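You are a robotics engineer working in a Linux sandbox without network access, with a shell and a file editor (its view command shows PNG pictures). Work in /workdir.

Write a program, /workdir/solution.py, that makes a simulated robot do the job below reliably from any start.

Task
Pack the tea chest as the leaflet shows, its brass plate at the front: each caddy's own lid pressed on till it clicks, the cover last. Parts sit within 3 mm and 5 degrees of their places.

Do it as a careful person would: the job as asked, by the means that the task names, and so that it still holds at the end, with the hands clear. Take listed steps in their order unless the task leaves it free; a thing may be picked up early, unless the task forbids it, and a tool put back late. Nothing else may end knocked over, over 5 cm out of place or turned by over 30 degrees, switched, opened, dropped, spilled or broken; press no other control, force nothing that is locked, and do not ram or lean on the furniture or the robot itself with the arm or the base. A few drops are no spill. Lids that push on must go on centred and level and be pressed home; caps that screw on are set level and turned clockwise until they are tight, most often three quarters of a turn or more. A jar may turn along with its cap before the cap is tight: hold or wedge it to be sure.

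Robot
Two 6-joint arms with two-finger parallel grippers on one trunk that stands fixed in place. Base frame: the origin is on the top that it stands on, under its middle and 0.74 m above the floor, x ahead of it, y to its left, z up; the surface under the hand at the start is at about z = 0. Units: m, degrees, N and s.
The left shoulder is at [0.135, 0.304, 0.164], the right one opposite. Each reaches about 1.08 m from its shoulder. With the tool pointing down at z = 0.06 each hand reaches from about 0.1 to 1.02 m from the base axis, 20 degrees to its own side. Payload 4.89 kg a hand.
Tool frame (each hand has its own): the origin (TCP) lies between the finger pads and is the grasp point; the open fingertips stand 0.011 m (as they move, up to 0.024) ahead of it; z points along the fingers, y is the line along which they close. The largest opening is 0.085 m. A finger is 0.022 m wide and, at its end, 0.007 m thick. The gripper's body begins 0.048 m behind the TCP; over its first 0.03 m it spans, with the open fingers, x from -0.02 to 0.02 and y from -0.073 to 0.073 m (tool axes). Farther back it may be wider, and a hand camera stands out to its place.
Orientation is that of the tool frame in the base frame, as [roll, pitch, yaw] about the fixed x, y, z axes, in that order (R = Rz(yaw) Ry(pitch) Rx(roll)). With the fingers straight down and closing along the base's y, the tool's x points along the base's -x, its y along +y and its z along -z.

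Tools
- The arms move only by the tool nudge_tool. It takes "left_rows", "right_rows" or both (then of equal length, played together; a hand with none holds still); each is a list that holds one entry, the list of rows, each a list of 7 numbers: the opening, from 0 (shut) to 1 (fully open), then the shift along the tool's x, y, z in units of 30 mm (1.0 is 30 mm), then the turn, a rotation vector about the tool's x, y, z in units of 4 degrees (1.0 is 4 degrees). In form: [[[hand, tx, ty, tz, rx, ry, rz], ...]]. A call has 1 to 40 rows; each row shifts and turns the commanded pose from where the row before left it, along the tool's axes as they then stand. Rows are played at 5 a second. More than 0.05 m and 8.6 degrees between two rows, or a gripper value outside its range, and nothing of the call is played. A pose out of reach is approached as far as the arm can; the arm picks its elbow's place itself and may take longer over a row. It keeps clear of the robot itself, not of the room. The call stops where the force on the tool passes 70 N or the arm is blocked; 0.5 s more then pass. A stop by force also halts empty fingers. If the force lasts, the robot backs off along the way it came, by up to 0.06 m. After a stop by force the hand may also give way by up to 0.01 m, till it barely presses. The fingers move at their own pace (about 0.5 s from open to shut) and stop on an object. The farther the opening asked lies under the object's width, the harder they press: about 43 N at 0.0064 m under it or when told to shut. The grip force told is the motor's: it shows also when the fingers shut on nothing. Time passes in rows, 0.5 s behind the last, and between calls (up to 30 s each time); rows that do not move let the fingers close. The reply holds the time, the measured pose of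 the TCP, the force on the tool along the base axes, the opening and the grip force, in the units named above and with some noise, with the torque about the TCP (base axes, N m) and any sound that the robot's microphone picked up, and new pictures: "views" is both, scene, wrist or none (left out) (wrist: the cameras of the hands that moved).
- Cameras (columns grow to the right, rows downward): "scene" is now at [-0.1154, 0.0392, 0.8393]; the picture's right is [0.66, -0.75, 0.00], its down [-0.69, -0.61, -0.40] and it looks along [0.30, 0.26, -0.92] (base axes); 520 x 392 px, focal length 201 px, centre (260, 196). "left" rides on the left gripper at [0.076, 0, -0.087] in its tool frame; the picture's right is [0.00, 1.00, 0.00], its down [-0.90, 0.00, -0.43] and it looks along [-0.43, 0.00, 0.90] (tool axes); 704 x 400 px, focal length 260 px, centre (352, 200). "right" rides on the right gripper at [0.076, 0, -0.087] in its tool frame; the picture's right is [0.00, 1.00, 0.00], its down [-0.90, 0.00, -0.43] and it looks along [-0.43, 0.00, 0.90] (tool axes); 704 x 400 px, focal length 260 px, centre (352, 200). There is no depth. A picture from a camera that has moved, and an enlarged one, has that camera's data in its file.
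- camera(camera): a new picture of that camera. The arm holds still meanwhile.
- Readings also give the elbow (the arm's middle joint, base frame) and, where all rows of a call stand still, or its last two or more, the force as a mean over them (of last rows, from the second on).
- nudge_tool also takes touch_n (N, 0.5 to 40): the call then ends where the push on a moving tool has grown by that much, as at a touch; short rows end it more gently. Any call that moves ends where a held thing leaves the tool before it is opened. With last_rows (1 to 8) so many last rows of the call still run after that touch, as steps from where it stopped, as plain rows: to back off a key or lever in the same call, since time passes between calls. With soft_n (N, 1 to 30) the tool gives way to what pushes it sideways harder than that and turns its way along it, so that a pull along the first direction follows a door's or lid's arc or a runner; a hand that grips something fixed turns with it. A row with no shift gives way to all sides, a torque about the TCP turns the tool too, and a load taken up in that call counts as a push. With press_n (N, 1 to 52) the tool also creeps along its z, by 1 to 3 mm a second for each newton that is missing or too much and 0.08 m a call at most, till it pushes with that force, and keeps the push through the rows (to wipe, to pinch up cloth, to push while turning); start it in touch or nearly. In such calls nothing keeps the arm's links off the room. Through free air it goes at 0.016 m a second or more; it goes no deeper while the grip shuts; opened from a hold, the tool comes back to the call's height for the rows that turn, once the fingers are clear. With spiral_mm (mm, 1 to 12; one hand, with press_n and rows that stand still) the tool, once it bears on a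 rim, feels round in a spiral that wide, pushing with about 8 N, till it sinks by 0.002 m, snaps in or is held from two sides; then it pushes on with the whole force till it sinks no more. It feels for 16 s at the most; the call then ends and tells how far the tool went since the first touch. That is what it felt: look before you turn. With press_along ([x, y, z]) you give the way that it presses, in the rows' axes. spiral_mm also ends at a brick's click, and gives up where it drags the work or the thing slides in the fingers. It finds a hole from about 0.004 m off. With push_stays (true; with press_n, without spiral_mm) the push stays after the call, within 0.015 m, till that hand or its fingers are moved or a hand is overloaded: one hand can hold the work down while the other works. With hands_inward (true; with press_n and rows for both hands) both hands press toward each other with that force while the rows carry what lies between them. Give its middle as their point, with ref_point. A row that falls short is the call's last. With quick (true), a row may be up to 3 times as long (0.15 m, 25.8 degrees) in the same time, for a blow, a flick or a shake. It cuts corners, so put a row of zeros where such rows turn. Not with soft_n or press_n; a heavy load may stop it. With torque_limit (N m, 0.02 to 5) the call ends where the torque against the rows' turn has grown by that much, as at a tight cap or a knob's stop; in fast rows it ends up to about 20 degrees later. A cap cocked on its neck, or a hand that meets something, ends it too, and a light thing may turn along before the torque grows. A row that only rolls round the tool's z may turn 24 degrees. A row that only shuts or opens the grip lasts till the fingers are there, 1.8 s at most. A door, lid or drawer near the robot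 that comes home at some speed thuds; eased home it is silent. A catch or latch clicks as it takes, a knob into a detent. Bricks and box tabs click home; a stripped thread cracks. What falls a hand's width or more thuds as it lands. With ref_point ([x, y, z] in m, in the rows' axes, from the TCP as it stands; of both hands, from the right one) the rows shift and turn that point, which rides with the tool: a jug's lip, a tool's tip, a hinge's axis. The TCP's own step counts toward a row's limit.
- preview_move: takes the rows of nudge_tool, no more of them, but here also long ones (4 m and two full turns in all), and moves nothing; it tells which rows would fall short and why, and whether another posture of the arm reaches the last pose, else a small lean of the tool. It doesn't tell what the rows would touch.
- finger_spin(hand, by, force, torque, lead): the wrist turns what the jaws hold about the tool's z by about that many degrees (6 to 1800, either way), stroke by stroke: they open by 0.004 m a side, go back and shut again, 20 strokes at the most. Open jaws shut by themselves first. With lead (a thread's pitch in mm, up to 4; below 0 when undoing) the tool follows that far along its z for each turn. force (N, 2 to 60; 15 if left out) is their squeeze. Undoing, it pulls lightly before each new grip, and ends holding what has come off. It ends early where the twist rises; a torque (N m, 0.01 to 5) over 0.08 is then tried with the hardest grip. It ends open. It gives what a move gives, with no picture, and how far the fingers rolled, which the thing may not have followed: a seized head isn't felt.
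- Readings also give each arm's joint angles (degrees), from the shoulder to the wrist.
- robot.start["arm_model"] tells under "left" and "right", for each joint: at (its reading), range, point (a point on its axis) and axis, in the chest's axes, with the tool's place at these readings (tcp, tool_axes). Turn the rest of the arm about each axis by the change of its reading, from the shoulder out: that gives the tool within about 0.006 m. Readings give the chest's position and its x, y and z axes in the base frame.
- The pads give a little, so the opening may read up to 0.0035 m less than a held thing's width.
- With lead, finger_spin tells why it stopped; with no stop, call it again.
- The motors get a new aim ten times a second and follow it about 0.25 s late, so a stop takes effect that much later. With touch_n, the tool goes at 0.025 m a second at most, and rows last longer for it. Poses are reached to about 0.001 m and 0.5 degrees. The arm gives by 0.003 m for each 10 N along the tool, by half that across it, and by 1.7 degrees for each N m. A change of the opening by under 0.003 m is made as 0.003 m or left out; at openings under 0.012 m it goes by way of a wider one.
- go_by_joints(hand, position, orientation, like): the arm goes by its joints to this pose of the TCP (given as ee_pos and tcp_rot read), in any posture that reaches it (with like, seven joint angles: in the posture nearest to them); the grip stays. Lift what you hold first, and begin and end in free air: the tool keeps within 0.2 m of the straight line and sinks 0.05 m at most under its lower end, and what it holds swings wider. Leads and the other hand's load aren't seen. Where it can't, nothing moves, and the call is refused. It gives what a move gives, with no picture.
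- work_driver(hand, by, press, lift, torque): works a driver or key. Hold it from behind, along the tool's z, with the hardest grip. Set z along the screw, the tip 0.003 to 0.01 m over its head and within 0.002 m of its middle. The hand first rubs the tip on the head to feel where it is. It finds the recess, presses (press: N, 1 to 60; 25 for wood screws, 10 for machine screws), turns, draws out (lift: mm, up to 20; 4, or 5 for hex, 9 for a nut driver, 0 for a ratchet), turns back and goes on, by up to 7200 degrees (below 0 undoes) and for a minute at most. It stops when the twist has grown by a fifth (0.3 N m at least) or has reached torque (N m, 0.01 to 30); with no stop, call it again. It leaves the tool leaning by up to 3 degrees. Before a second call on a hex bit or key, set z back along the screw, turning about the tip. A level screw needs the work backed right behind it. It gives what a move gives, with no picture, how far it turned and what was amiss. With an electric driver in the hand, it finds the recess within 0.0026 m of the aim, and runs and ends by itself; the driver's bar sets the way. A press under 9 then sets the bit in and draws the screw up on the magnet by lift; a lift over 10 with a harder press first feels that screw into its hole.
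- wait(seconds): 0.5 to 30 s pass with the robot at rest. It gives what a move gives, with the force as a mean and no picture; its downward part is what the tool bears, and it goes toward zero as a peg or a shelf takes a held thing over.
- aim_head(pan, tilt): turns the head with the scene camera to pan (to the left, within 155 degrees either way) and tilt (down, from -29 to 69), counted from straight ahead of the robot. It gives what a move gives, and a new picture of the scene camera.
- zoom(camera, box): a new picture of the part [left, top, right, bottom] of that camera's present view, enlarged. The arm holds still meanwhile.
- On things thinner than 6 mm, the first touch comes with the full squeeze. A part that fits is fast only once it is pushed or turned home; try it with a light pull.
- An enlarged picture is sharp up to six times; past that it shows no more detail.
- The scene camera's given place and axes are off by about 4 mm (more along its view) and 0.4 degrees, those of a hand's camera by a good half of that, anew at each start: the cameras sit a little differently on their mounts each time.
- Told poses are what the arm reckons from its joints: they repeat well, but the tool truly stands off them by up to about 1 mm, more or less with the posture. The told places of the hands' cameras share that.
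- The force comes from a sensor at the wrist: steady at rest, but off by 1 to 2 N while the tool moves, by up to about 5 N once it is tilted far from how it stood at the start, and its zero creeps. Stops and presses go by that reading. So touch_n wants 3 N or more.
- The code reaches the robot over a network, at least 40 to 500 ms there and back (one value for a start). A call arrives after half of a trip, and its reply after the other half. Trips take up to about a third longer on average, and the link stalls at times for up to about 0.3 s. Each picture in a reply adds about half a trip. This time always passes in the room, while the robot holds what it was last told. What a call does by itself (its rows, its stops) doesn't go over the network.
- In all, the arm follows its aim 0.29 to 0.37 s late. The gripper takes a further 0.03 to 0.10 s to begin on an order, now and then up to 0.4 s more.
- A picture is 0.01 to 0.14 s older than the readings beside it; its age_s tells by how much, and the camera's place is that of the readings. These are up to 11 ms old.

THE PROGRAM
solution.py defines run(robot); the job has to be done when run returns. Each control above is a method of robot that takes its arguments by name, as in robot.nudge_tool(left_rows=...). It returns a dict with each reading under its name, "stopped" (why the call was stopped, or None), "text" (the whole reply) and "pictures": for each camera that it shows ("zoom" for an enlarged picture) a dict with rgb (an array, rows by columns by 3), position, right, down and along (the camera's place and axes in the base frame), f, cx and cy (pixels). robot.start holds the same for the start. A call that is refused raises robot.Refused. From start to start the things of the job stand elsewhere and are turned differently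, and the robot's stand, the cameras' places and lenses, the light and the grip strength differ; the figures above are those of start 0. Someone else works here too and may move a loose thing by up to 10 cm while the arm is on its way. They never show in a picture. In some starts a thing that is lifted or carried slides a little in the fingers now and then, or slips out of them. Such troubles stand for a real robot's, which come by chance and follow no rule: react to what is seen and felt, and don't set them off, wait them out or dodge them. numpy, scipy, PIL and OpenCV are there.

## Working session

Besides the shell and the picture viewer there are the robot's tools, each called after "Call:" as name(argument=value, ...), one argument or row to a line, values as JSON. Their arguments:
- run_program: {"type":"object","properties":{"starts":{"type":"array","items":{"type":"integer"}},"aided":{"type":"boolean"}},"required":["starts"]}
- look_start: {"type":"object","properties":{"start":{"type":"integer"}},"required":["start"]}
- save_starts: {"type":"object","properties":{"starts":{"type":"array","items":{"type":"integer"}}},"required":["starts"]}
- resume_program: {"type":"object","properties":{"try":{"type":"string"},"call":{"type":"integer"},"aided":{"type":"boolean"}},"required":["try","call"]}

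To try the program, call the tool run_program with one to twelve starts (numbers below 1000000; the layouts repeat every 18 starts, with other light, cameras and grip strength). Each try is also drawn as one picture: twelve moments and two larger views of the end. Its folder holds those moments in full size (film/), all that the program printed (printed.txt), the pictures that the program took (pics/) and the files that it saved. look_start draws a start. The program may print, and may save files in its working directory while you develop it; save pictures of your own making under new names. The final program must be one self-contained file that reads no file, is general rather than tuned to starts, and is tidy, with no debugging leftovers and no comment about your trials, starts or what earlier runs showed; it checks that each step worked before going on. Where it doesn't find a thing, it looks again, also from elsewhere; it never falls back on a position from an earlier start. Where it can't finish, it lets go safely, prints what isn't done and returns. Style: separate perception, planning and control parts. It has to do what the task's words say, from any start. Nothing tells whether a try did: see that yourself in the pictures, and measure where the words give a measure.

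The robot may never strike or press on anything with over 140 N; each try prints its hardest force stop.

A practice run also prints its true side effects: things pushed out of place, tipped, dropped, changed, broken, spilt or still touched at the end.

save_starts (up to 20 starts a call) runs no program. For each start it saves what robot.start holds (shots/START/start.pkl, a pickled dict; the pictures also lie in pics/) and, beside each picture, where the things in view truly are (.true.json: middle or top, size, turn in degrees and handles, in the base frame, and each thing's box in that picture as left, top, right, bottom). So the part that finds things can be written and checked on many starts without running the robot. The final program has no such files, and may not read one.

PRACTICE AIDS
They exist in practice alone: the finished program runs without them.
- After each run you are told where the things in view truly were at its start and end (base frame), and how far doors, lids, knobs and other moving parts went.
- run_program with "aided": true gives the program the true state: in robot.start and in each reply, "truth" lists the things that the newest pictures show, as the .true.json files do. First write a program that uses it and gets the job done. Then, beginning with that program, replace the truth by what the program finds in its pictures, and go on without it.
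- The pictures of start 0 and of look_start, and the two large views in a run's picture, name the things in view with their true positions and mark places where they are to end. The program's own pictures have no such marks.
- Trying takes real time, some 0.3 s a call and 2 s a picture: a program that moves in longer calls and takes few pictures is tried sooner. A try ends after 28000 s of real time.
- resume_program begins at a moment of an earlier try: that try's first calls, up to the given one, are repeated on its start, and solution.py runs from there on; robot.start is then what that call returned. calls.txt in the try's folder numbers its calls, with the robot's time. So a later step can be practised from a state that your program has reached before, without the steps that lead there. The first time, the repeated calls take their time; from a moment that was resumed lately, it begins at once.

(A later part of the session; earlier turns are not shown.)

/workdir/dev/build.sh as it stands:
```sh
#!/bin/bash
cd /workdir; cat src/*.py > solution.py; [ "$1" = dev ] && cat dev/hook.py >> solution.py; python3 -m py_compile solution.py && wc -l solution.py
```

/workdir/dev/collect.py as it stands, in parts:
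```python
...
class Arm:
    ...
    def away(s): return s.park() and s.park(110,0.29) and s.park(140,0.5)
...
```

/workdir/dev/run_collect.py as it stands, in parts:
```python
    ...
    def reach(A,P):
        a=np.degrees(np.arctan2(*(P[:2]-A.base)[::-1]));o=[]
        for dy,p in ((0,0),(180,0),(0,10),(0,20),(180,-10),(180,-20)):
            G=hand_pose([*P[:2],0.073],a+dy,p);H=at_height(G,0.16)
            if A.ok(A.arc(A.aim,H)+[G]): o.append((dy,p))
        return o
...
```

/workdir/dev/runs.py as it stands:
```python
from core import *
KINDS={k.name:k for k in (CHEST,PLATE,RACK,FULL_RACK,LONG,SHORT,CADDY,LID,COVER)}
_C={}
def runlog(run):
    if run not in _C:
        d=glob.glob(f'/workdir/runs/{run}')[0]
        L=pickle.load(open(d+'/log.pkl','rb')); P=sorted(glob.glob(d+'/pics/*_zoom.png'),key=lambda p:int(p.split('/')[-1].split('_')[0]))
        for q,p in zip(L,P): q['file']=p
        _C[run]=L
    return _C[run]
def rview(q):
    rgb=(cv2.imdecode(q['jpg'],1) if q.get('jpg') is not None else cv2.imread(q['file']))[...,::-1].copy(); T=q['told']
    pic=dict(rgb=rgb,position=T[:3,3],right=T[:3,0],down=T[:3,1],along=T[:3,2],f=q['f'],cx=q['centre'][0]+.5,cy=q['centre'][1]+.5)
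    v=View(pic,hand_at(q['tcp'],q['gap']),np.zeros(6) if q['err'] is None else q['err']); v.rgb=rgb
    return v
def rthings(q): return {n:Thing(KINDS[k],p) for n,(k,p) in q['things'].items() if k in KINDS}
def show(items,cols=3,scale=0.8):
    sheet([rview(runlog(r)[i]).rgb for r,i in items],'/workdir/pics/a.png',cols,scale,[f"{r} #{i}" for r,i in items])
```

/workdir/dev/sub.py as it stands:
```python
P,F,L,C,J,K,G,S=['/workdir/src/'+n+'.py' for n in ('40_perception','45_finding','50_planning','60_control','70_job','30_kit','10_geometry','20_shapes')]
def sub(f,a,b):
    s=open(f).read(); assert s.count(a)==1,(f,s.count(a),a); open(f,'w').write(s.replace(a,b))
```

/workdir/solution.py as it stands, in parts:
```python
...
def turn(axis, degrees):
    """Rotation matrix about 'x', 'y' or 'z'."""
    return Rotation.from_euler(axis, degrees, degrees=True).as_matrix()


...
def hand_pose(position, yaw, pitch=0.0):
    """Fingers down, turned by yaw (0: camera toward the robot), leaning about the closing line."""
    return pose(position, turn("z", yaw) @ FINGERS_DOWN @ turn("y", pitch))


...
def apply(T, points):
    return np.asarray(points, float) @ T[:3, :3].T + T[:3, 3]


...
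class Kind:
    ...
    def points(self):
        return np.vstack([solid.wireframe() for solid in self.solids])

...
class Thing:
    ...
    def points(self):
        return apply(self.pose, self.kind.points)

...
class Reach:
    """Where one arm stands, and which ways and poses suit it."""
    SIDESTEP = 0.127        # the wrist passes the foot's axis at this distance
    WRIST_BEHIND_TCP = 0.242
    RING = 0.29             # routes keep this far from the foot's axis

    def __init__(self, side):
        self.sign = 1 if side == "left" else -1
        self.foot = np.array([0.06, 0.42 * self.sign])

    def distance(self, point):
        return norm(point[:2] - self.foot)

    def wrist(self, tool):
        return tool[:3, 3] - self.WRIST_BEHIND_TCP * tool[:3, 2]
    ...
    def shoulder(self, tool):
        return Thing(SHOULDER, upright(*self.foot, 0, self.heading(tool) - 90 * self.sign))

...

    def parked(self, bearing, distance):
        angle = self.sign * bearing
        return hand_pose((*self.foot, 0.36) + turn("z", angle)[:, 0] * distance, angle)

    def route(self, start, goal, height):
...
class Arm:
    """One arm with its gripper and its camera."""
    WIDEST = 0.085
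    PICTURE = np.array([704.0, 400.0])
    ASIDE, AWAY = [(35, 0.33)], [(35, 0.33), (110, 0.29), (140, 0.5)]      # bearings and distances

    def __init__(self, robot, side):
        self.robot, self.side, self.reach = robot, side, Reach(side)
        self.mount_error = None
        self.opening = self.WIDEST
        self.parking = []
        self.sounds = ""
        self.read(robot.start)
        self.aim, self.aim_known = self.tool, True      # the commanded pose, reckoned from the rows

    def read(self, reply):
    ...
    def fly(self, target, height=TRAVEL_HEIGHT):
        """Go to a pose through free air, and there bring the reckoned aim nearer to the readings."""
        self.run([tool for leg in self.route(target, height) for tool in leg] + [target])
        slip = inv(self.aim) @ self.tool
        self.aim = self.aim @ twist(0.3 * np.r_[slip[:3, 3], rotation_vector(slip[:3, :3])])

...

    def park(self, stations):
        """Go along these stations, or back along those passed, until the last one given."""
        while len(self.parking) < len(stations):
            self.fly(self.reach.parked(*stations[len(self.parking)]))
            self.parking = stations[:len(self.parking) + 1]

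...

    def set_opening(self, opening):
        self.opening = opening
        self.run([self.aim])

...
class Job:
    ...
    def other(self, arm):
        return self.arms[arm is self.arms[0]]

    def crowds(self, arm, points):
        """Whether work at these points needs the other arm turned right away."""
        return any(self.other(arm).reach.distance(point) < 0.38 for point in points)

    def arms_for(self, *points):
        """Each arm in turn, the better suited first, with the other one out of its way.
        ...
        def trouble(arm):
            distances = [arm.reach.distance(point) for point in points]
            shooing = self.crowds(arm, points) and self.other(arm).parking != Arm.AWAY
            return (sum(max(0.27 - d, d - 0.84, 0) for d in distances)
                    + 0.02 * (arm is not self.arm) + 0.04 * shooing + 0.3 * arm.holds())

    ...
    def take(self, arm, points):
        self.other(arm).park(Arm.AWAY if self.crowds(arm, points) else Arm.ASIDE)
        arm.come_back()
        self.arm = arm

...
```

```bash
cd /workdir; grep -v "feel\|     at\|fit#" runs/029_start24/log.txt | sed -n 1,60p | cut -c1-170 | uniq -f2 -c | head -50
```

```text
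      1 [0 0s] search 
      1 [4 7s]  picture#0 left (199.9,200.5,359.2 y-0.0 t0.1) f428
      1 [7 10s]  picture#1 left (340.3,200.8,360.2 y0.0 t0.0) f428
      1 [11 19s]  picture#2 right (199.7,-199.9,359.8 y0.2 t0.1) f428
      1 [14 23s]  picture#3 right (340.1,-200.5,359.8 y0.2 t0.1) f428
      1 [18 30s]  picture#4 left (200.0,619.8,359.8 y-0.1 t0.2) f428
      1 [21 34s]  picture#5 left (340.2,619.9,360.2 y-0.0 t0.2) f428
      1 [24 40s]  picture#6 left (270.0,-16.1,155.6 y-0.0 t0.1) f574
      1 [27 44s]  picture#7 left (279.3,-1.2,155.4 y-59.7 t0.2) f362
      1 [30 48s]  picture#8 left (278.7,-31.6,155.5 y59.8 t0.2) f362
      1 [33 52s]  picture#9 left (203.4,-16.9,151.3 y0.1 t0.2) f620
      1 [36 55s]  picture#10 left (228.8,220.1,157.8 y0.1 t0.2) f620
      1 [36 55s] examine long divider
      1 [39 57s]  picture#11 left (270.2,219.6,160.3 y0.1 t0.1) f620
      1 [39 57s] plan long divider 
      1 [45 71s]  picture#12 right (268.8,-17.2,153.3 y-0.1 t0.4) f572
      1 [48 74s]  picture#13 right (278.4,-1.7,153.9 y-60.2 t0.1) f360
      1 [51 79s]  picture#14 right (278.5,-31.1,154.2 y59.8 t0.2) f360
      1 [51 79s] install long divider
      1 [51 79s] examine long divider
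      1 [54 82s]  picture#15 right (269.6,219.0,158.3 y0.3 t0.1) f620
      1 [54 82s] plan long divider 
      1 [55 82s]   -> right pick (287.6,171.9,44.9 y90.1 t0.0) drop (287.6,32.9,48.9 y-89.9 t0.0) w 0.004
      1 [55 82s] grasp long divider right  chest
      1 [57 87s]  picture#16 right (287.3,171.7,104.6 y90.0 t0.1) f418
      1 [60 93s]   gap 0.004
      1 [60 93s] bring_over long divider 
      1 [64 100s]  picture#17 right (287.2,-2.2,141.9 y-89.8 t0.4) f281
      1 [64 100s] set_down  
      1 [84 131s]   => set_down 0.2
      1 [84 131s] check_seated long divider
      1 [84 131s] offset_from_seat long divider
      1 [87 136s]  picture#18 right (272.3,-23.0,155.3 y30.1 t0.2) f397
      1 [87 136s]   => offset_from_seat 0.4
      1 [87 136s] examine first short divider
      1 [90 139s]  picture#19 right (229.7,219.0,160.1 y0.1 t0.1) f620
      1 [90 139s] plan first short divider 
      1 [91 139s]   -> right pick (247.8,198.0,44.9 y90.1 t0.0) drop (265.9,14.9,49.0 y0.2 t0.0) w 0.004
      1 [91 139s] grasp first short divider right  chest
      1 [93 143s]  picture#20 right (248.1,197.6,104.6 y90.0 t0.3) f529
      1 [96 149s]   gap 0.004
      1 [98 153s] DROP first short divider 1 of 3 [0.2 0.2]
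      1 [101 156s]  picture#21 right (220.2,183.1,268.9 y0.2 t0.2) f428
      1 [104 160s]  picture#22 right (235.5,207.8,269.3 y-59.7 t0.3) f428
      1 [107 164s]  picture#23 right (234.8,157.7,269.8 y60.0 t0.1) f428
      1 [107 164s]   fell [{'name': 'short divider', 'centre': [0.248, 0.22, 0.026], 'size': [0.111, 0.004, 0.044], 'yaw': -90.0, 'tilt': 0, 'foot_top_z': [0.004, 0.048]}]
      1 [110 167s]  picture#24 right (229.9,220.0,159.3 y-0.2 t0.3) f620
      1 [113 171s]  picture#25 right (238.9,235.0,159.8 y-59.9 t0.1) f620
      1 [116 175s]  picture#26 right (239.9,204.8,159.5 y59.8 t0.1) f620
      1 [116 175s] examine second short divider
```

View /workdir/runs/029_start24/film.png

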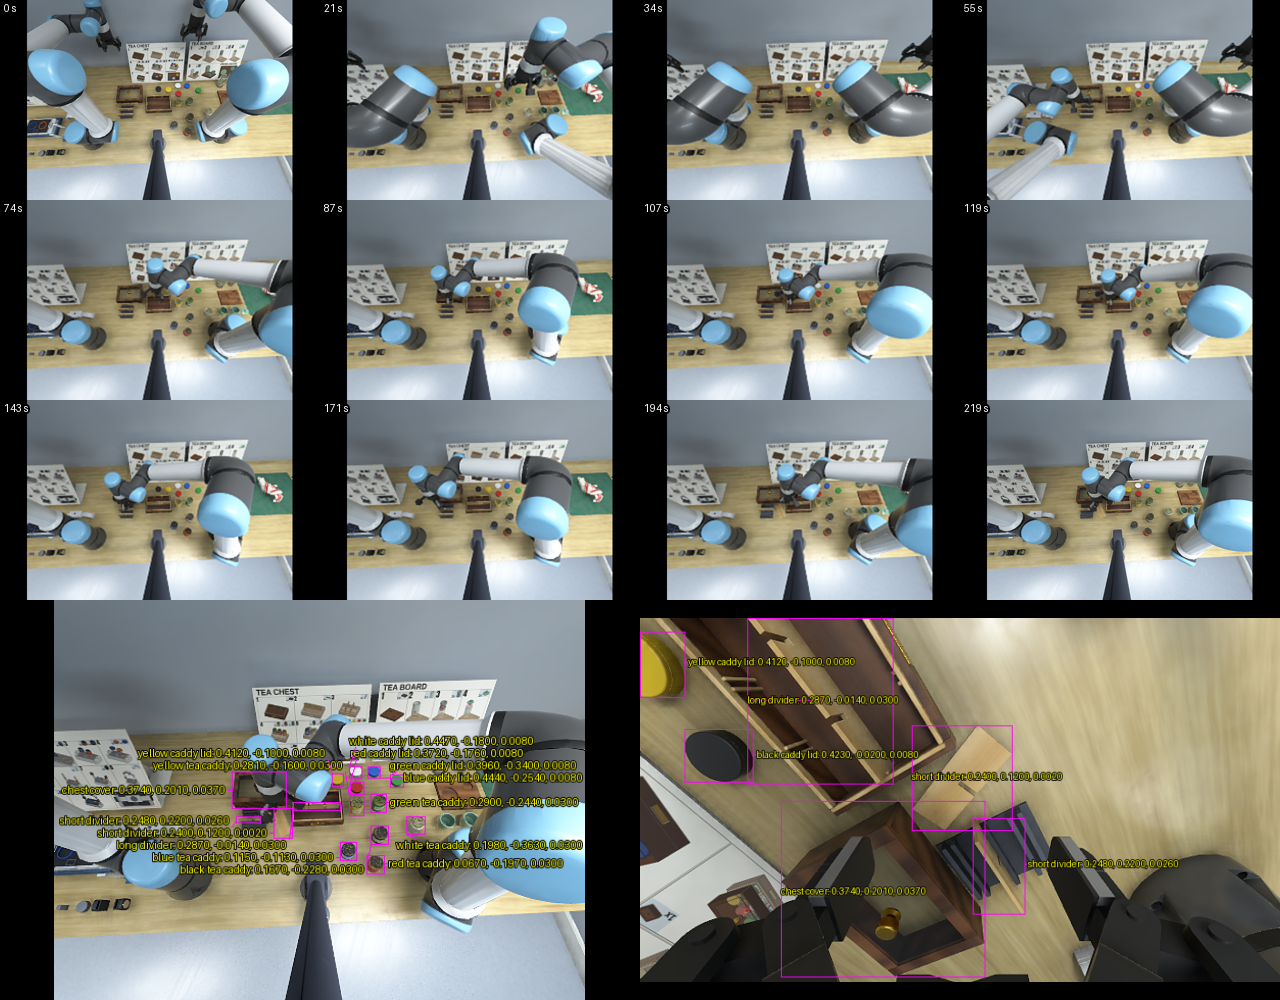

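```bash
cd /workdir/dev; python3 -c "
from runs import *
for r in sorted(glob.glob('/workdir/runs/029*')):
    r=r.split('/')[-1]; T={}
    for q in runlog(r):
        for t in q['truth']: T[t['name']]=t
    print(r,[(n,t['centre'],t['foot_top_z'][1]) for n,t in T.items() if t['foot_top_z'][1]>0.076 and 'divider' not in n])
L=runlog('029_start24'); print({n:np.round(p[:3,3],3).tolist() for n,(k,p) in L[11]['things'].items() if k not in('caddy','lid')})
show([('029_start24',i) for i in (4,5,0,1)],2,1.0)"
```

```text
029_start19 []
029_start20 [('leaflet', [0.596, 0.438, 0.133], 0.265)]
029_start21 []
029_start23 []
029_start24 []
029_start25 []
029_start26 []
029_start27 []
029_start28 []
029_start29 []
{'chest': [0.287, -0.016, 0.0], 'rack': [0.248, 0.219, 0.0], 'cover': [0.373, 0.201, 0.0], 'long divider': [0.288, 0.219, 0.004], 'first short divider': [0.247, 0.219, 0.004], 'second short divider': [0.207, 0.219, 0.004]}
```

View /workdir/pics/a.png

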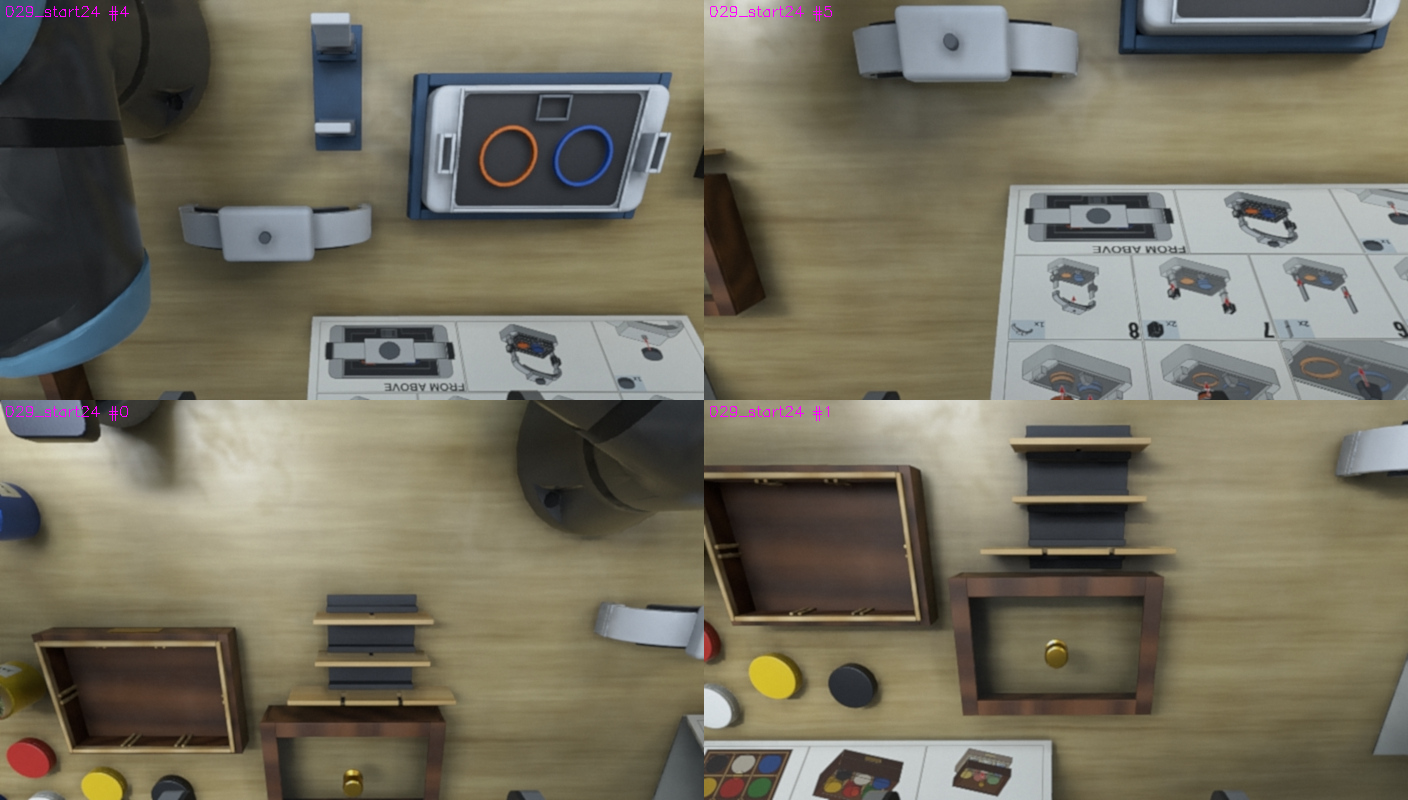

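```bash
cd /workdir; python3 - <<'E'
import sys; sys.path.insert(0,'dev')
from sub import *
sub(L,'''    def parked(self, bearing, distance):
        angle = self.sign * bearing
        return hand_pose((*self.foot, 0.36) + turn("z", angle)[:, 0] * distance, angle)
''','''    def parked(self, station):
        bearing, distance, height = self.STATIONS[station - 1]
        angle = self.sign * bearing
        return hand_pose((*self.foot, height) + turn("z", angle)[:, 0] * distance, angle)

    def station_clear_of(self, points):
        """The nearest station at which this arm leaves the other one room to work at these points."""
        if all(self.distance(point) > 0.38 for point in points):
            return 1
        joint = apply(self.shoulder(self.parked(2)).pose, (0.14, 0, 0))
        return 2 if all(norm((point - joint)[:2]) > 0.22 for point in points) else 3
''')
sub(L,'''    RING = 0.29             # routes keep this far from the foot's axis
''','''    RING = 0.29             # routes keep this far from the foot's axis
    STATIONS = ((35, 0.33, 0.36), (90, 0.4, 0.26), (140, 0.5, 0.36))    # to park at: bearing, distance, height
''')
sub(C,'''    ASIDE, AWAY = [(35, 0.33)], [(35, 0.33), (110, 0.29), (140, 0.5)]      # bearings and distances
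''','')
sub(C,"        self.parking = []\n        self.sounds","        self.station = 0        # where it is parked, if it is\n        self.sounds")
s=open(C).read(); a=s.index("    def park(self"); b=s.index("    def set_opening")
s=s[:a]+'''    def park(self, station):
        """Turn away from the work, at least as far as this station."""
        while self.station < station:
            self.fly(self.reach.parked(self.station + 1))
            self.station += 1

    def come_back(self):
        while self.station > 1:
            self.fly(self.reach.parked(self.station - 1))
            self.station -= 1
        self.station = 0

'''+s[b:]; open(C,'w').write(s)
sub(J,'''    def crowds(self, arm, points):
        """Whether work at these points needs the other arm turned right away."""
        return any(self.other(arm).reach.distance(point) < 0.38 for point in points)

''','')
sub(J,'''            shooing = self.crowds(arm, points) and self.other(arm).parking != Arm.AWAY
''','''            shooing = self.other(arm).reach.station_clear_of(points) > max(self.other(arm).station, 1)
''')
sub(J,"        self.other(arm).park(Arm.AWAY if self.crowds(arm, points) else Arm.ASIDE)\n","        self.other(arm).park(self.other(arm).reach.station_clear_of(points))\n")
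E
dev/build.sh dev; (echo "_MODE='round'"; cat dev/hook_collect.py) >> solution.py; grep -n "parking\|crowds" solution.py
```

```text
1762 solution.py
```

Call:
run_program(
  starts=[19,20,22,24,25,27,28,35],
  aided=true,
)

```text
start 19: the program ran to its end; ended at 643 s after 480 calls; force stops 0; side effects: none; picture: runs/030_start19/film.png
truly, at the start (base frame, m): long divider middle [0.287, 0.62, 0.026], turned -90.0 degrees; short divider middle [0.247, 0.62, 0.026], turned -90.0 degrees; short divider middle [0.207, 0.62, 0.026], turned -90.0 degrees; green tea caddy middle [0.289, 0.148, 0.03], turned -81.0 degrees; red tea caddy middle [0.122, 0.161, 0.03], turned -88.0 degrees; yellow tea caddy middle [0.291, 0.241, 0.03], turned -83.0 degrees; blue tea caddy middle [0.162, 0.347, 0.03], turned -84.0 degrees; white tea caddy middle [0.202, 0.036, 0.03], turned -119.0 degrees; black tea caddy middle [0.197, 0.146, 0.03], turned -78.0 degrees; chest cover middle [0.414, 0.61, 0.037], turned -95.0 degrees; green caddy lid middle [0.299, 0.019, 0.008], turned -52.0 degrees; red caddy lid middle [0.375, 0.225, 0.008], turned -101.0 degrees; yellow caddy lid middle [0.433, 0.304, 0.008], turned -103.0 degrees; blue caddy lid middle [0.393, 0.149, 0.008], turned -95.0 degrees; white caddy lid middle [0.457, 0.225, 0.008], turned -81.0 degrees; black caddy lid middle [0.434, 0.453, 0.008], turned -110.0 degrees
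truly, at the end (base frame, m): long divider middle [0.288, 0.386, 0.03], turned -90.0 degrees; short divider middle [0.288, 0.415, 0.03], turned 179.0 degrees; short divider middle [0.288, 0.357, 0.03], turned 179.0 degrees; green tea caddy middle [0.224, 0.197, 0.03], turned -90.0 degrees; red tea caddy middle [0.384, 0.176, 0.024], turned 85.0 degrees; yellow tea caddy middle [0.268, 0.222, 0.03], turned -84.0 degrees; blue tea caddy middle [0.259, 0.444, 0.038], turned -89.0 degrees; white tea caddy middle [0.258, 0.386, 0.038], turned -89.0 degrees; black tea caddy middle [0.258, 0.328, 0.038], turned -91.0 degrees; chest cover middle [0.414, 0.61, 0.037], turned -95.0 degrees; green caddy lid middle [0.276, 0.067, 0.008], turned -11.0 degrees; red caddy lid middle [0.385, 0.222, 0.008], turned -98.0 degrees; yellow caddy lid middle [0.433, 0.304, 0.008], turned -103.0 degrees; blue caddy lid middle [0.422, 0.119, 0.008], turned -111.0 degrees; white caddy lid middle [0.457, 0.225, 0.008], turned -81.0 degrees; black caddy lid middle [0.434, 0.453, 0.008], turned -110.0 degrees
green caddy: the green caddy was not under the hand
green caddy: the green caddy was not where it had been
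yellow caddy: the yellow caddy was not where it had been
black caddy: the right arm stopped: stopped in row 1 (right hand): the force on the tool changed by as much as was asked; the commanded pose now lies on the row's line, as far along as the tool got
red lid: the red lid was not where it had been
red lid: the red lid was not under the hand
red lid: the red lid was not under the hand
red lid: the red lid was not under the hand
red lid: the red lid was not under the hand
red lid: the red lid was not under the hand
red lid: the red lid was not under the hand
Not done: green lid, red lid, yellow lid, blue lid, white lid, black lid, cover
6 done real 645 cpu 25 sim 642 calls 480 pics 97

start 20: the program ran to its end; ended at 845 s after 631 calls; force stops 0; side effects: none; picture: runs/030_start20/film.png
truly, at the start (base frame, m): long divider middle [0.287, 0.62, 0.026], turned -90.0 degrees; short divider middle [0.247, 0.62, 0.026], turned -90.0 degrees; green tea caddy middle [0.294, 0.144, 0.03], turned -80.0 degrees; red tea caddy middle [0.108, 0.195, 0.03], turned -62.0 degrees; yellow tea caddy middle [0.293, 0.239, 0.03], turned -93.0 degrees; blue tea caddy middle [0.209, 0.233, 0.03], turned -73.0 degrees; white tea caddy middle [0.227, 0.048, 0.03], turned -38.0 degrees; black tea caddy middle [0.214, 0.139, 0.03], turned -77.0 degrees; chest cover middle [0.384, 0.649, 0.037], turned -83.0 degrees; green caddy lid middle [0.333, 0.067, 0.008], turned -80.0 degrees; red caddy lid middle [0.36, 0.233, 0.008], turned -85.0 degrees; yellow caddy lid middle [0.429, 0.311, 0.008], turned -87.0 degrees; blue caddy lid middle [0.397, 0.147, 0.008], turned -80.0 degrees; white caddy lid middle [0.445, 0.223, 0.008], turned -72.0 degrees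; black caddy lid middle [0.408, 0.477, 0.008], turned -116.0 degrees; leaflet middle [0.593, -0.065, 0.133], turned -90.0 degrees
truly, at the end (base frame, m): long divider middle [0.29, 0.387, 0.03], turned 89.0 degrees; short divider middle [0.291, 0.416, 0.03], turned 179.0 degrees; short divider middle [0.29, 0.358, 0.03], turned 179.0 degrees; green tea caddy middle [0.352, 0.249, 0.024], turned 168.0 degrees; red tea caddy middle [0.19, 0.439, 0.024], turned -180.0 degrees; yellow tea caddy middle [0.264, 0.333, 0.038], turned -137.0 degrees; blue tea caddy middle [0.262, 0.445, 0.038], turned -92.0 degrees; white tea caddy middle [0.186, 0.016, 0.024], turned -50.0 degrees; black tea caddy middle [0.21, 0.14, 0.03], turned -77.0 degrees; chest cover middle [0.384, 0.649, 0.037], turned -83.0 degrees; green caddy lid middle [0.333, 0.067, 0.008], turned -80.0 degrees; red caddy lid middle [0.393, 0.223, 0.008], turned -86.0 degrees; yellow caddy lid middle [0.429, 0.311, 0.008], turned -87.0 degrees; blue caddy lid middle [0.397, 0.147, 0.008], turned -80.0 degrees; white caddy lid middle [0.445, 0.223, 0.008], turned -72.0 degrees; black caddy lid middle [0.408, 0.477, 0.008], turned -116.0 degrees
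yellow caddy: the yellow caddy was not where it had been
black caddy: it caught on a rim
black caddy: it caught on a rim
black caddy: it caught on a rim
black caddy: it caught on a rim
black caddy: it caught on a rim
black caddy: it caught on a rim
black caddy: it caught on a rim
Not done: black caddy, green lid, red lid, yellow lid, blue lid, white lid, black lid, cover
4 done real 1032 cpu 32 sim 845 calls 631 pics 85

start 22: the program ran to its end; ended at 215 s after 165 calls; force stops 0; side effects: none; picture: runs/030_start22/film.png
truly, at the start (base frame, m): long divider middle [0.287, 0.22, 0.026], turned -90.0 degrees; short divider middle [0.247, 0.22, 0.026], turned -90.0 degrees; short divider middle [0.207, 0.22, 0.026], turned -90.0 degrees; green tea caddy middle [0.285, -0.24, 0.03], turned -86.0 degrees; red tea caddy middle [0.141, -0.29, 0.03], turned -101.0 degrees; yellow tea caddy middle [0.285, -0.168, 0.03], turned -99.0 degrees; blue tea caddy middle [0.135, -0.069, 0.03], turned -78.0 degrees; white tea caddy middle [0.273, -0.34, 0.03], turned -104.0 degrees; black tea caddy middle [0.2, -0.18, 0.03], turned -121.0 degrees; chest cover middle [0.4, 0.222, 0.037], turned -92.0 degrees; green caddy lid middle [0.457, -0.308, 0.008], turned -89.0 degrees; red caddy lid middle [0.366, -0.166, 0.008], turned -91.0 degrees; yellow caddy lid middle [0.436, -0.112, 0.008], turned -81.0 degrees; blue caddy lid middle [0.374, -0.271, 0.008], turned -87.0 degrees; white caddy lid middle [0.435, -0.183, 0.008], turned -99.0 degrees; black caddy lid middle [0.413, -0.014, 0.008], turned -71.0 degrees
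truly, at the end (base frame, m): long divider middle [0.288, -0.014, 0.03], turned 90.0 degrees; short divider middle [0.288, 0.015, 0.03], turned 0.0 degrees; short divider middle [0.226, 0.217, 0.02], turned -90.0 degrees; green tea caddy middle [0.285, -0.24, 0.03], turned -86.0 degrees; red tea caddy middle [0.141, -0.29, 0.03], turned -101.0 degrees; yellow tea caddy middle [0.285, -0.168, 0.03], turned -99.0 degrees; blue tea caddy middle [0.135, -0.069, 0.03], turned -78.0 degrees; black tea caddy middle [0.2, -0.18, 0.03], turned -121.0 degrees; chest cover middle [0.4, 0.222, 0.037], turned -92.0 degrees; green caddy lid middle [0.457, -0.308, 0.008], turned -89.0 degrees; red caddy lid middle [0.366, -0.166, 0.008], turned -91.0 degrees; yellow caddy lid middle [0.436, -0.112, 0.008], turned -81.0 degrees; blue caddy lid middle [0.374, -0.271, 0.008], turned -87.0 degrees; white caddy lid middle [0.435, -0.183, 0.008], turned -99.0 degrees; black caddy lid middle [0.413, -0.014, 0.008], turned -71.0 degrees; tea strainer middle [0.445, -0.617, 0.036], turned -90.0 degrees
second short divider: the left arm stopped: stopped in row 2 (left hand): the held thing left the tool; the commanded pose is now the measured one
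second short divider: the second short divider was not where it had been
second short divider: the second short divider was not where it had been
second short divider: the second short divider was not where it had been
second short divider: the second short divider was not where it had been
second short divider: the second short divider was not where it had been
second short divider: the second short divider was not where it had been
Not done: second short divider, green caddy, red caddy, yellow caddy, blue caddy, white caddy, black caddy, green lid, red lid, yellow lid, blue lid, white lid, black lid, cover
2 done real 232 cpu 12 sim 215 calls 165 pics 33

start 24: the program ran to its end; ended at 148 s after 80 calls; force stops 0; side effects: none; picture: runs/030_start24/film.png
truly, at the start (base frame, m): long divider middle [0.287, 0.22, 0.026], turned -90.0 degrees; short divider middle [0.247, 0.22, 0.026], turned -90.0 degrees; short divider middle [0.207, 0.22, 0.026], turned -90.0 degrees; green tea caddy middle [0.29, -0.244, 0.03], turned -85.0 degrees; red tea caddy middle [0.067, -0.197, 0.03], turned -17.0 degrees; yellow tea caddy middle [0.281, -0.16, 0.03], turned -80.0 degrees; blue tea caddy middle [0.115, -0.113, 0.03], turned -102.0 degrees; white tea caddy middle [0.198, -0.363, 0.03], turned -65.0 degrees; black tea caddy middle [0.167, -0.228, 0.03], turned -115.0 degrees; chest cover middle [0.374, 0.201, 0.037], turned -90.0 degrees; green caddy lid middle [0.396, -0.34, 0.008], turned -120.0 degrees; red caddy lid middle [0.372, -0.176, 0.008], turned -83.0 degrees; yellow caddy lid middle [0.412, -0.1, 0.008], turned -90.0 degrees; blue caddy lid middle [0.444, -0.254, 0.008], turned -64.0 degrees; white caddy lid middle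 [0.447, -0.18, 0.008], turned -90.0 degrees; black caddy lid middle [0.423, -0.02, 0.008], turned 164.0 degrees
truly, at the end (base frame, m): long divider middle [0.287, 0.22, 0.026], turned -90.0 degrees; short divider middle [0.247, 0.22, 0.026], turned -90.0 degrees; short divider middle [0.207, 0.22, 0.026], turned -90.0 degrees; green tea caddy middle [0.29, -0.244, 0.03], turned -85.0 degrees; red tea caddy middle [0.067, -0.197, 0.03], turned -17.0 degrees; yellow tea caddy middle [0.281, -0.16, 0.03], turned -80.0 degrees; blue tea caddy middle [0.115, -0.113, 0.03], turned -102.0 degrees; white tea caddy middle [0.198, -0.363, 0.03], turned -65.0 degrees; black tea caddy middle [0.167, -0.228, 0.03], turned -115.0 degrees; chest cover middle [0.374, 0.201, 0.037], turned -90.0 degrees; green caddy lid middle [0.396, -0.34, 0.008], turned -120.0 degrees; red caddy lid middle [0.372, -0.176, 0.008], turned -83.0 degrees; yellow caddy lid middle [0.412, -0.1, 0.008], turned -90.0 degrees; blue caddy lid middle [0.444, -0.254, 0.008], turned -64.0 degrees; white caddy lid middle [0.447, -0.18, 0.008], turned -90.0 degrees; black caddy lid middle [0.423, -0.02, 0.008], turned 164.0 degrees
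long divider: no arm can carry it
long divider: no arm can carry it
long divider: no arm can carry it
long divider: no arm can carry it
long divider: no arm can carry it
long divider: no arm can carry it
long divider: no arm can carry it
Not done: long divider, first short divider, second short divider, green caddy, red caddy, yellow caddy, blue caddy, white caddy, black caddy, green lid, red lid, yellow lid, blue lid, white lid, black lid, cover
0 done real 135 cpu 12 sim 147 calls 80 pics 21

start 25: the program ran to its end; ended at 457 s after 374 calls; force stops 0; side effects: none; picture: runs/030_start25/film.png
truly, at the start (base frame, m): long divider middle [0.287, 0.67, 0.026], turned -90.0 degrees; short divider middle [0.247, 0.67, 0.026], turned -90.0 degrees; green tea caddy middle [0.302, 0.204, 0.03], turned -95.0 degrees; red tea caddy middle [0.091, 0.168, 0.03], turned -69.0 degrees; yellow tea caddy middle [0.298, 0.285, 0.03], turned -81.0 degrees; blue tea caddy middle [0.156, 0.3, 0.03], turned -79.0 degrees; white tea caddy middle [0.266, 0.124, 0.03], turned -54.0 degrees; black tea caddy middle [0.188, 0.172, 0.03], turned -88.0 degrees; chest cover middle [0.385, 0.643, 0.037], turned -90.0 degrees; green caddy lid middle [0.442, 0.133, 0.008], turned -92.0 degrees; red caddy lid middle [0.375, 0.285, 0.008], turned -8.0 degrees; yellow caddy lid middle [0.408, 0.355, 0.008], turned 92.0 degrees; blue caddy lid middle [0.392, 0.203, 0.008], turned -90.0 degrees; white caddy lid middle [0.448, 0.271, 0.008], turned -96.0 degrees; black caddy lid middle [0.405, 0.43, 0.008], turned -111.0 degrees; leaflet middle [0.593, -0.015, 0.133], turned -90.0 degrees
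truly, at the end (base frame, m): long divider middle [0.288, 0.436, 0.03], turned -90.0 degrees; short divider middle [0.287, 0.465, 0.03], turned -179.0 degrees; short divider middle [0.288, 0.407, 0.03], turned -180.0 degrees; green tea caddy middle [0.284, -0.011, 0.024], turned 64.0 degrees; red tea caddy middle [0.276, 0.173, 0.03], turned -84.0 degrees; yellow tea caddy middle [0.316, 0.378, 0.038], turned -90.0 degrees; blue tea caddy middle [0.258, 0.495, 0.038], turned -89.0 degrees; white tea caddy middle [0.266, 0.124, 0.03], turned -54.0 degrees; black tea caddy middle [0.184, 0.172, 0.03], turned -88.0 degrees; chest cover middle [0.417, 0.7, 0.037], turned -90.0 degrees; green caddy lid middle [0.442, 0.133, 0.008], turned -92.0 degrees; red caddy lid middle [0.375, 0.285, 0.008], turned -8.0 degrees; yellow caddy lid middle [0.408, 0.355, 0.008], turned 92.0 degrees; blue caddy lid middle [0.408, 0.206, 0.008], turned -88.0 degrees; white caddy lid middle [0.448, 0.271, 0.008], turned -96.0 degrees; black caddy lid middle [0.405, 0.43, 0.008], turned -111.0 degrees
white caddy: the right arm stopped: stopped in row 1 (right hand): the force on the tool changed by as much as was asked; the commanded pose now lies on the row's line, as far along as the tool got
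white caddy: the right arm stopped: stopped in row 1 (right hand): the force on the tool changed by as much as was asked; the commanded pose now lies on the row's line, as far along as the tool got
white caddy: the right arm stopped: stopped in row 1 (right hand): the force on the tool changed by as much as was asked; the commanded pose now lies on the row's line, as far along as the tool got
white caddy: the right arm stopped: stopped in row 1 (right hand): the force on the tool changed by as much as was asked; the commanded pose now lies on the row's line, as far along as the tool got
white caddy: the right arm stopped: stopped in row 1 (right hand): the force on the tool changed by as much as was asked; the commanded pose now lies on the row's line, as far along as the tool got
white caddy: the right arm stopped: stopped in row 1 (right hand): the force on the tool changed by as much as was asked; the commanded pose now lies on the row's line, as far along as the tool got
white caddy: the right arm stopped: stopped in row 1 (right hand): the force on the tool changed by as much as was asked; the commanded pose now lies on the row's line, as far along as the tool got
Not done: white caddy, black caddy, green lid, red lid, yellow lid, blue lid, white lid, black lid, cover
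5 done real 479 cpu 23 sim 457 calls 374 pics 64

start 27: the program ran to its end; ended at 311 s after 235 calls; force stops 0; side effects: none; picture: runs/030_start27/film.png
truly, at the start (base frame, m): long divider middle [0.337, 0.67, 0.026], turned -90.0 degrees; short divider middle [0.297, 0.67, 0.026], turned -90.0 degrees; short divider middle [0.257, 0.67, 0.026], turned -90.0 degrees; green tea caddy middle [0.337, 0.2, 0.03], turned -90.0 degrees; red tea caddy middle [0.177, 0.161, 0.03], turned -86.0 degrees; yellow tea caddy middle [0.332, 0.289, 0.03], turned -90.0 degrees; blue tea caddy middle [0.21, 0.306, 0.03], turned -76.0 degrees; white tea caddy middle [0.276, 0.099, 0.03], turned -80.0 degrees; black tea caddy middle [0.254, 0.2, 0.03], turned -90.0 degrees; chest cover middle [0.431, 0.669, 0.037], turned -96.0 degrees; green caddy lid middle [0.495, 0.105, 0.008], turned -105.0 degrees; red caddy lid middle [0.429, 0.284, 0.008], turned -96.0 degrees; yellow caddy lid middle [0.449, 0.364, 0.008], turned -96.0 degrees; blue caddy lid middle [0.431, 0.189, 0.008], turned -76.0 degrees; white caddy lid middle [0.511, 0.242, 0.008], turned -112.0 degrees; black caddy lid middle [0.45, 0.43, 0.008], turned -90.0 degrees
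truly, at the end (base frame, m): long divider middle [0.337, 0.667, 0.026], turned -90.0 degrees; short divider middle [0.297, 0.67, 0.026], turned -90.0 degrees; short divider middle [0.257, 0.67, 0.026], turned -90.0 degrees; green tea caddy middle [0.337, 0.2, 0.03], turned -90.0 degrees; red tea caddy middle [0.177, 0.161, 0.03], turned -86.0 degrees; yellow tea caddy middle [0.332, 0.289, 0.03], turned -90.0 degrees; blue tea caddy middle [0.21, 0.306, 0.03], turned -76.0 degrees; white tea caddy middle [0.276, 0.099, 0.03], turned -80.0 degrees; black tea caddy middle [0.254, 0.2, 0.03], turned -90.0 degrees; chest cover middle [0.431, 0.669, 0.037], turned -96.0 degrees; green caddy lid middle [0.495, 0.105, 0.008], turned -105.0 degrees; red caddy lid middle [0.429, 0.284, 0.008], turned -96.0 degrees; yellow caddy lid middle [0.449, 0.364, 0.008], turned -96.0 degrees; blue caddy lid middle [0.431, 0.189, 0.008], turned -76.0 degrees; white caddy lid middle [0.511, 0.242, 0.008], turned -112.0 degrees; black caddy lid middle [0.45, 0.43, 0.008], turned -90.0 degrees
long divider: it came to rest 16 mm above its seat
long divider: it came to rest 21 mm above its seat
long divider: it came to rest 9 mm above its seat
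long divider: it came to rest 9 mm above its seat
long divider: it came to rest 8 mm above its seat
long divider: it came to rest 8 mm above its seat
long divider: it came to rest 8 mm above its seat
withdrawing: it came to rest 8 mm above its seat
withdrawing: it came to rest 8 mm above its seat
withdrawing: it came to rest 7 mm above its seat
withdrawing: it came to rest 7 mm above its seat
withdrawing: it came to rest 7 mm above its seat
withdrawing: it came to rest 7 mm above its seat
Not done: long divider, first short divider, second short divider, green caddy, red caddy, yellow caddy, blue caddy, white caddy, black caddy, green lid, red lid, yellow lid, blue lid, white lid, black lid, cover
0 done real 384 cpu 12 sim 311 calls 235 pics 17

start 28: the program ran to its end; ended at 697 s after 467 calls; force stops 0; side effects: none; picture: runs/030_start28/film.png
truly, at the start (base frame, m): long divider middle [0.287, 0.22, 0.026], turned -90.0 degrees; short divider middle [0.247, 0.22, 0.026], turned -90.0 degrees; short divider middle [0.207, 0.22, 0.026], turned -90.0 degrees; green tea caddy middle [0.296, -0.259, 0.03], turned -90.0 degrees; red tea caddy middle [0.075, -0.249, 0.03], turned -75.0 degrees; yellow tea caddy middle [0.28, -0.162, 0.03], turned -83.0 degrees; blue tea caddy middle [0.159, -0.075, 0.03], turned -105.0 degrees; white tea caddy middle [0.203, -0.335, 0.03], turned -67.0 degrees; black tea caddy middle [0.211, -0.24, 0.03], turned -115.0 degrees; chest cover middle [0.389, 0.218, 0.037], turned -85.0 degrees; green caddy lid middle [0.367, -0.349, 0.008], turned -105.0 degrees; red caddy lid middle [0.373, -0.179, 0.008], turned -87.0 degrees; yellow caddy lid middle [0.436, -0.107, 0.008], turned -72.0 degrees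; blue caddy lid middle [0.397, -0.259, 0.008], turned -79.0 degrees; white caddy lid middle [0.447, -0.18, 0.008], turned -90.0 degrees; black caddy lid middle [0.42, 0.04, 0.008], turned -106.0 degrees
truly, at the end (base frame, m): long divider middle [0.288, -0.014, 0.03], turned 90.0 degrees; short divider middle [0.288, 0.015, 0.03], turned 0.0 degrees; short divider middle [0.288, -0.043, 0.03], turned 0.0 degrees; green tea caddy middle [0.392, -0.185, 0.024], turned -38.0 degrees; red tea caddy middle [0.325, -0.016, 0.056], turned -87.0 degrees; yellow tea caddy middle [0.216, -0.174, 0.024], turned -63.0 degrees; blue tea caddy middle [0.095, -0.124, 0.024], turned -6.0 degrees; white tea caddy middle [0.26, -0.013, 0.038], turned -90.0 degrees; black tea caddy middle [0.259, -0.072, 0.038], turned -91.0 degrees; chest cover middle [0.389, 0.218, 0.037], turned -85.0 degrees; green caddy lid middle [0.317, -0.159, 0.008], turned 161.0 degrees; red caddy lid middle [0.43, -0.211, 0.008], turned -15.0 degrees; yellow caddy lid middle [0.436, -0.107, 0.008], turned -72.0 degrees; blue caddy lid middle [0.397, -0.259, 0.008], turned -79.0 degrees; white caddy lid middle [0.464, -0.177, 0.008], turned -93.0 degrees; black caddy lid middle [0.42, 0.04, 0.008], turned -106.0 degrees
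red lid: the red lid was not where it had been
red lid: the red lid was not where it had been
red lid: the red lid was not where it had been
red lid: the red lid was not where it had been
red lid: the red lid was not where it had been
red lid: the red lid was not where it had been
red lid: the red lid was not where it had been
Not done: green lid, red lid, yellow lid, blue lid, white lid, black lid, cover
5 done real 696 cpu 24 sim 696 calls 467 pics 101

start 35: the program ran to its end; ended at 172 s after 134 calls; force stops 0; side effects: none; picture: runs/030_start35/film.png
truly, at the start (base frame, m): long divider middle [0.287, 0.22, 0.026], turned -90.0 degrees; short divider middle [0.247, 0.22, 0.026], turned -90.0 degrees; short divider middle [0.207, 0.22, 0.026], turned -90.0 degrees; green tea caddy middle [0.301, -0.261, 0.03], turned 4.0 degrees; red tea caddy middle [0.205, -0.319, 0.03], turned -90.0 degrees; yellow tea caddy middle [0.292, -0.153, 0.03], turned -100.0 degrees; blue tea caddy middle [0.119, -0.056, 0.03], turned -94.0 degrees; white tea caddy middle [0.275, -0.372, 0.03], turned -77.0 degrees; black tea caddy middle [0.137, -0.152, 0.03], turned -97.0 degrees; chest cover middle [0.409, 0.239, 0.037], turned -94.0 degrees; green caddy lid middle [0.4, -0.36, 0.008], turned -94.0 degrees; red caddy lid middle [0.367, -0.175, 0.008], turned -90.0 degrees; yellow caddy lid middle [0.405, -0.103, 0.008], turned -113.0 degrees; blue caddy lid middle [0.411, -0.263, 0.008], turned -95.0 degrees; white caddy lid middle [0.445, -0.19, 0.008], turned -99.0 degrees; black caddy lid middle [0.458, 0.013, 0.008], turned -91.0 degrees
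truly, at the end (base frame, m): long divider middle [0.287, -0.015, 0.03], turned 90.0 degrees; short divider middle [0.262, 0.228, 0.02], turned -73.0 degrees; short divider middle [0.207, 0.22, 0.026], turned -90.0 degrees; green tea caddy middle [0.301, -0.261, 0.03], turned 4.0 degrees; red tea caddy middle [0.205, -0.319, 0.03], turned -90.0 degrees; yellow tea caddy middle [0.292, -0.153, 0.03], turned -100.0 degrees; blue tea caddy middle [0.119, -0.056, 0.03], turned -94.0 degrees; white tea caddy middle [0.275, -0.372, 0.03], turned -77.0 degrees; black tea caddy middle [0.137, -0.152, 0.03], turned -97.0 degrees; chest cover middle [0.409, 0.239, 0.037], turned -94.0 degrees; green caddy lid middle [0.4, -0.36, 0.008], turned -94.0 degrees; red caddy lid middle [0.367, -0.175, 0.008], turned -90.0 degrees; yellow caddy lid middle [0.405, -0.103, 0.008], turned -113.0 degrees; blue caddy lid middle [0.411, -0.263, 0.008], turned -95.0 degrees; white caddy lid middle [0.445, -0.19, 0.008], turned -99.0 degrees; black caddy lid middle [0.458, 0.013, 0.008], turned -91.0 degrees
first short divider: the left arm stopped: stopped in row 2 (left hand): the held thing left the tool; the commanded pose is now the measured one
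first short divider: the first short divider was not where it had been
first short divider: the first short divider was not where it had been
first short divider: the first short divider was not where it had been
first short divider: the first short divider was not where it had been
first short divider: the first short divider was not where it had been
first short divider: the first short divider was not where it had been
Not done: first short divider, second short divider, green caddy, red caddy, yellow caddy, blue caddy, white caddy, black caddy, green lid, red lid, yellow lid, blue lid, white lid, black lid, cover
1 done real 188 cpu 11 sim 172 calls 134 pics 29
```

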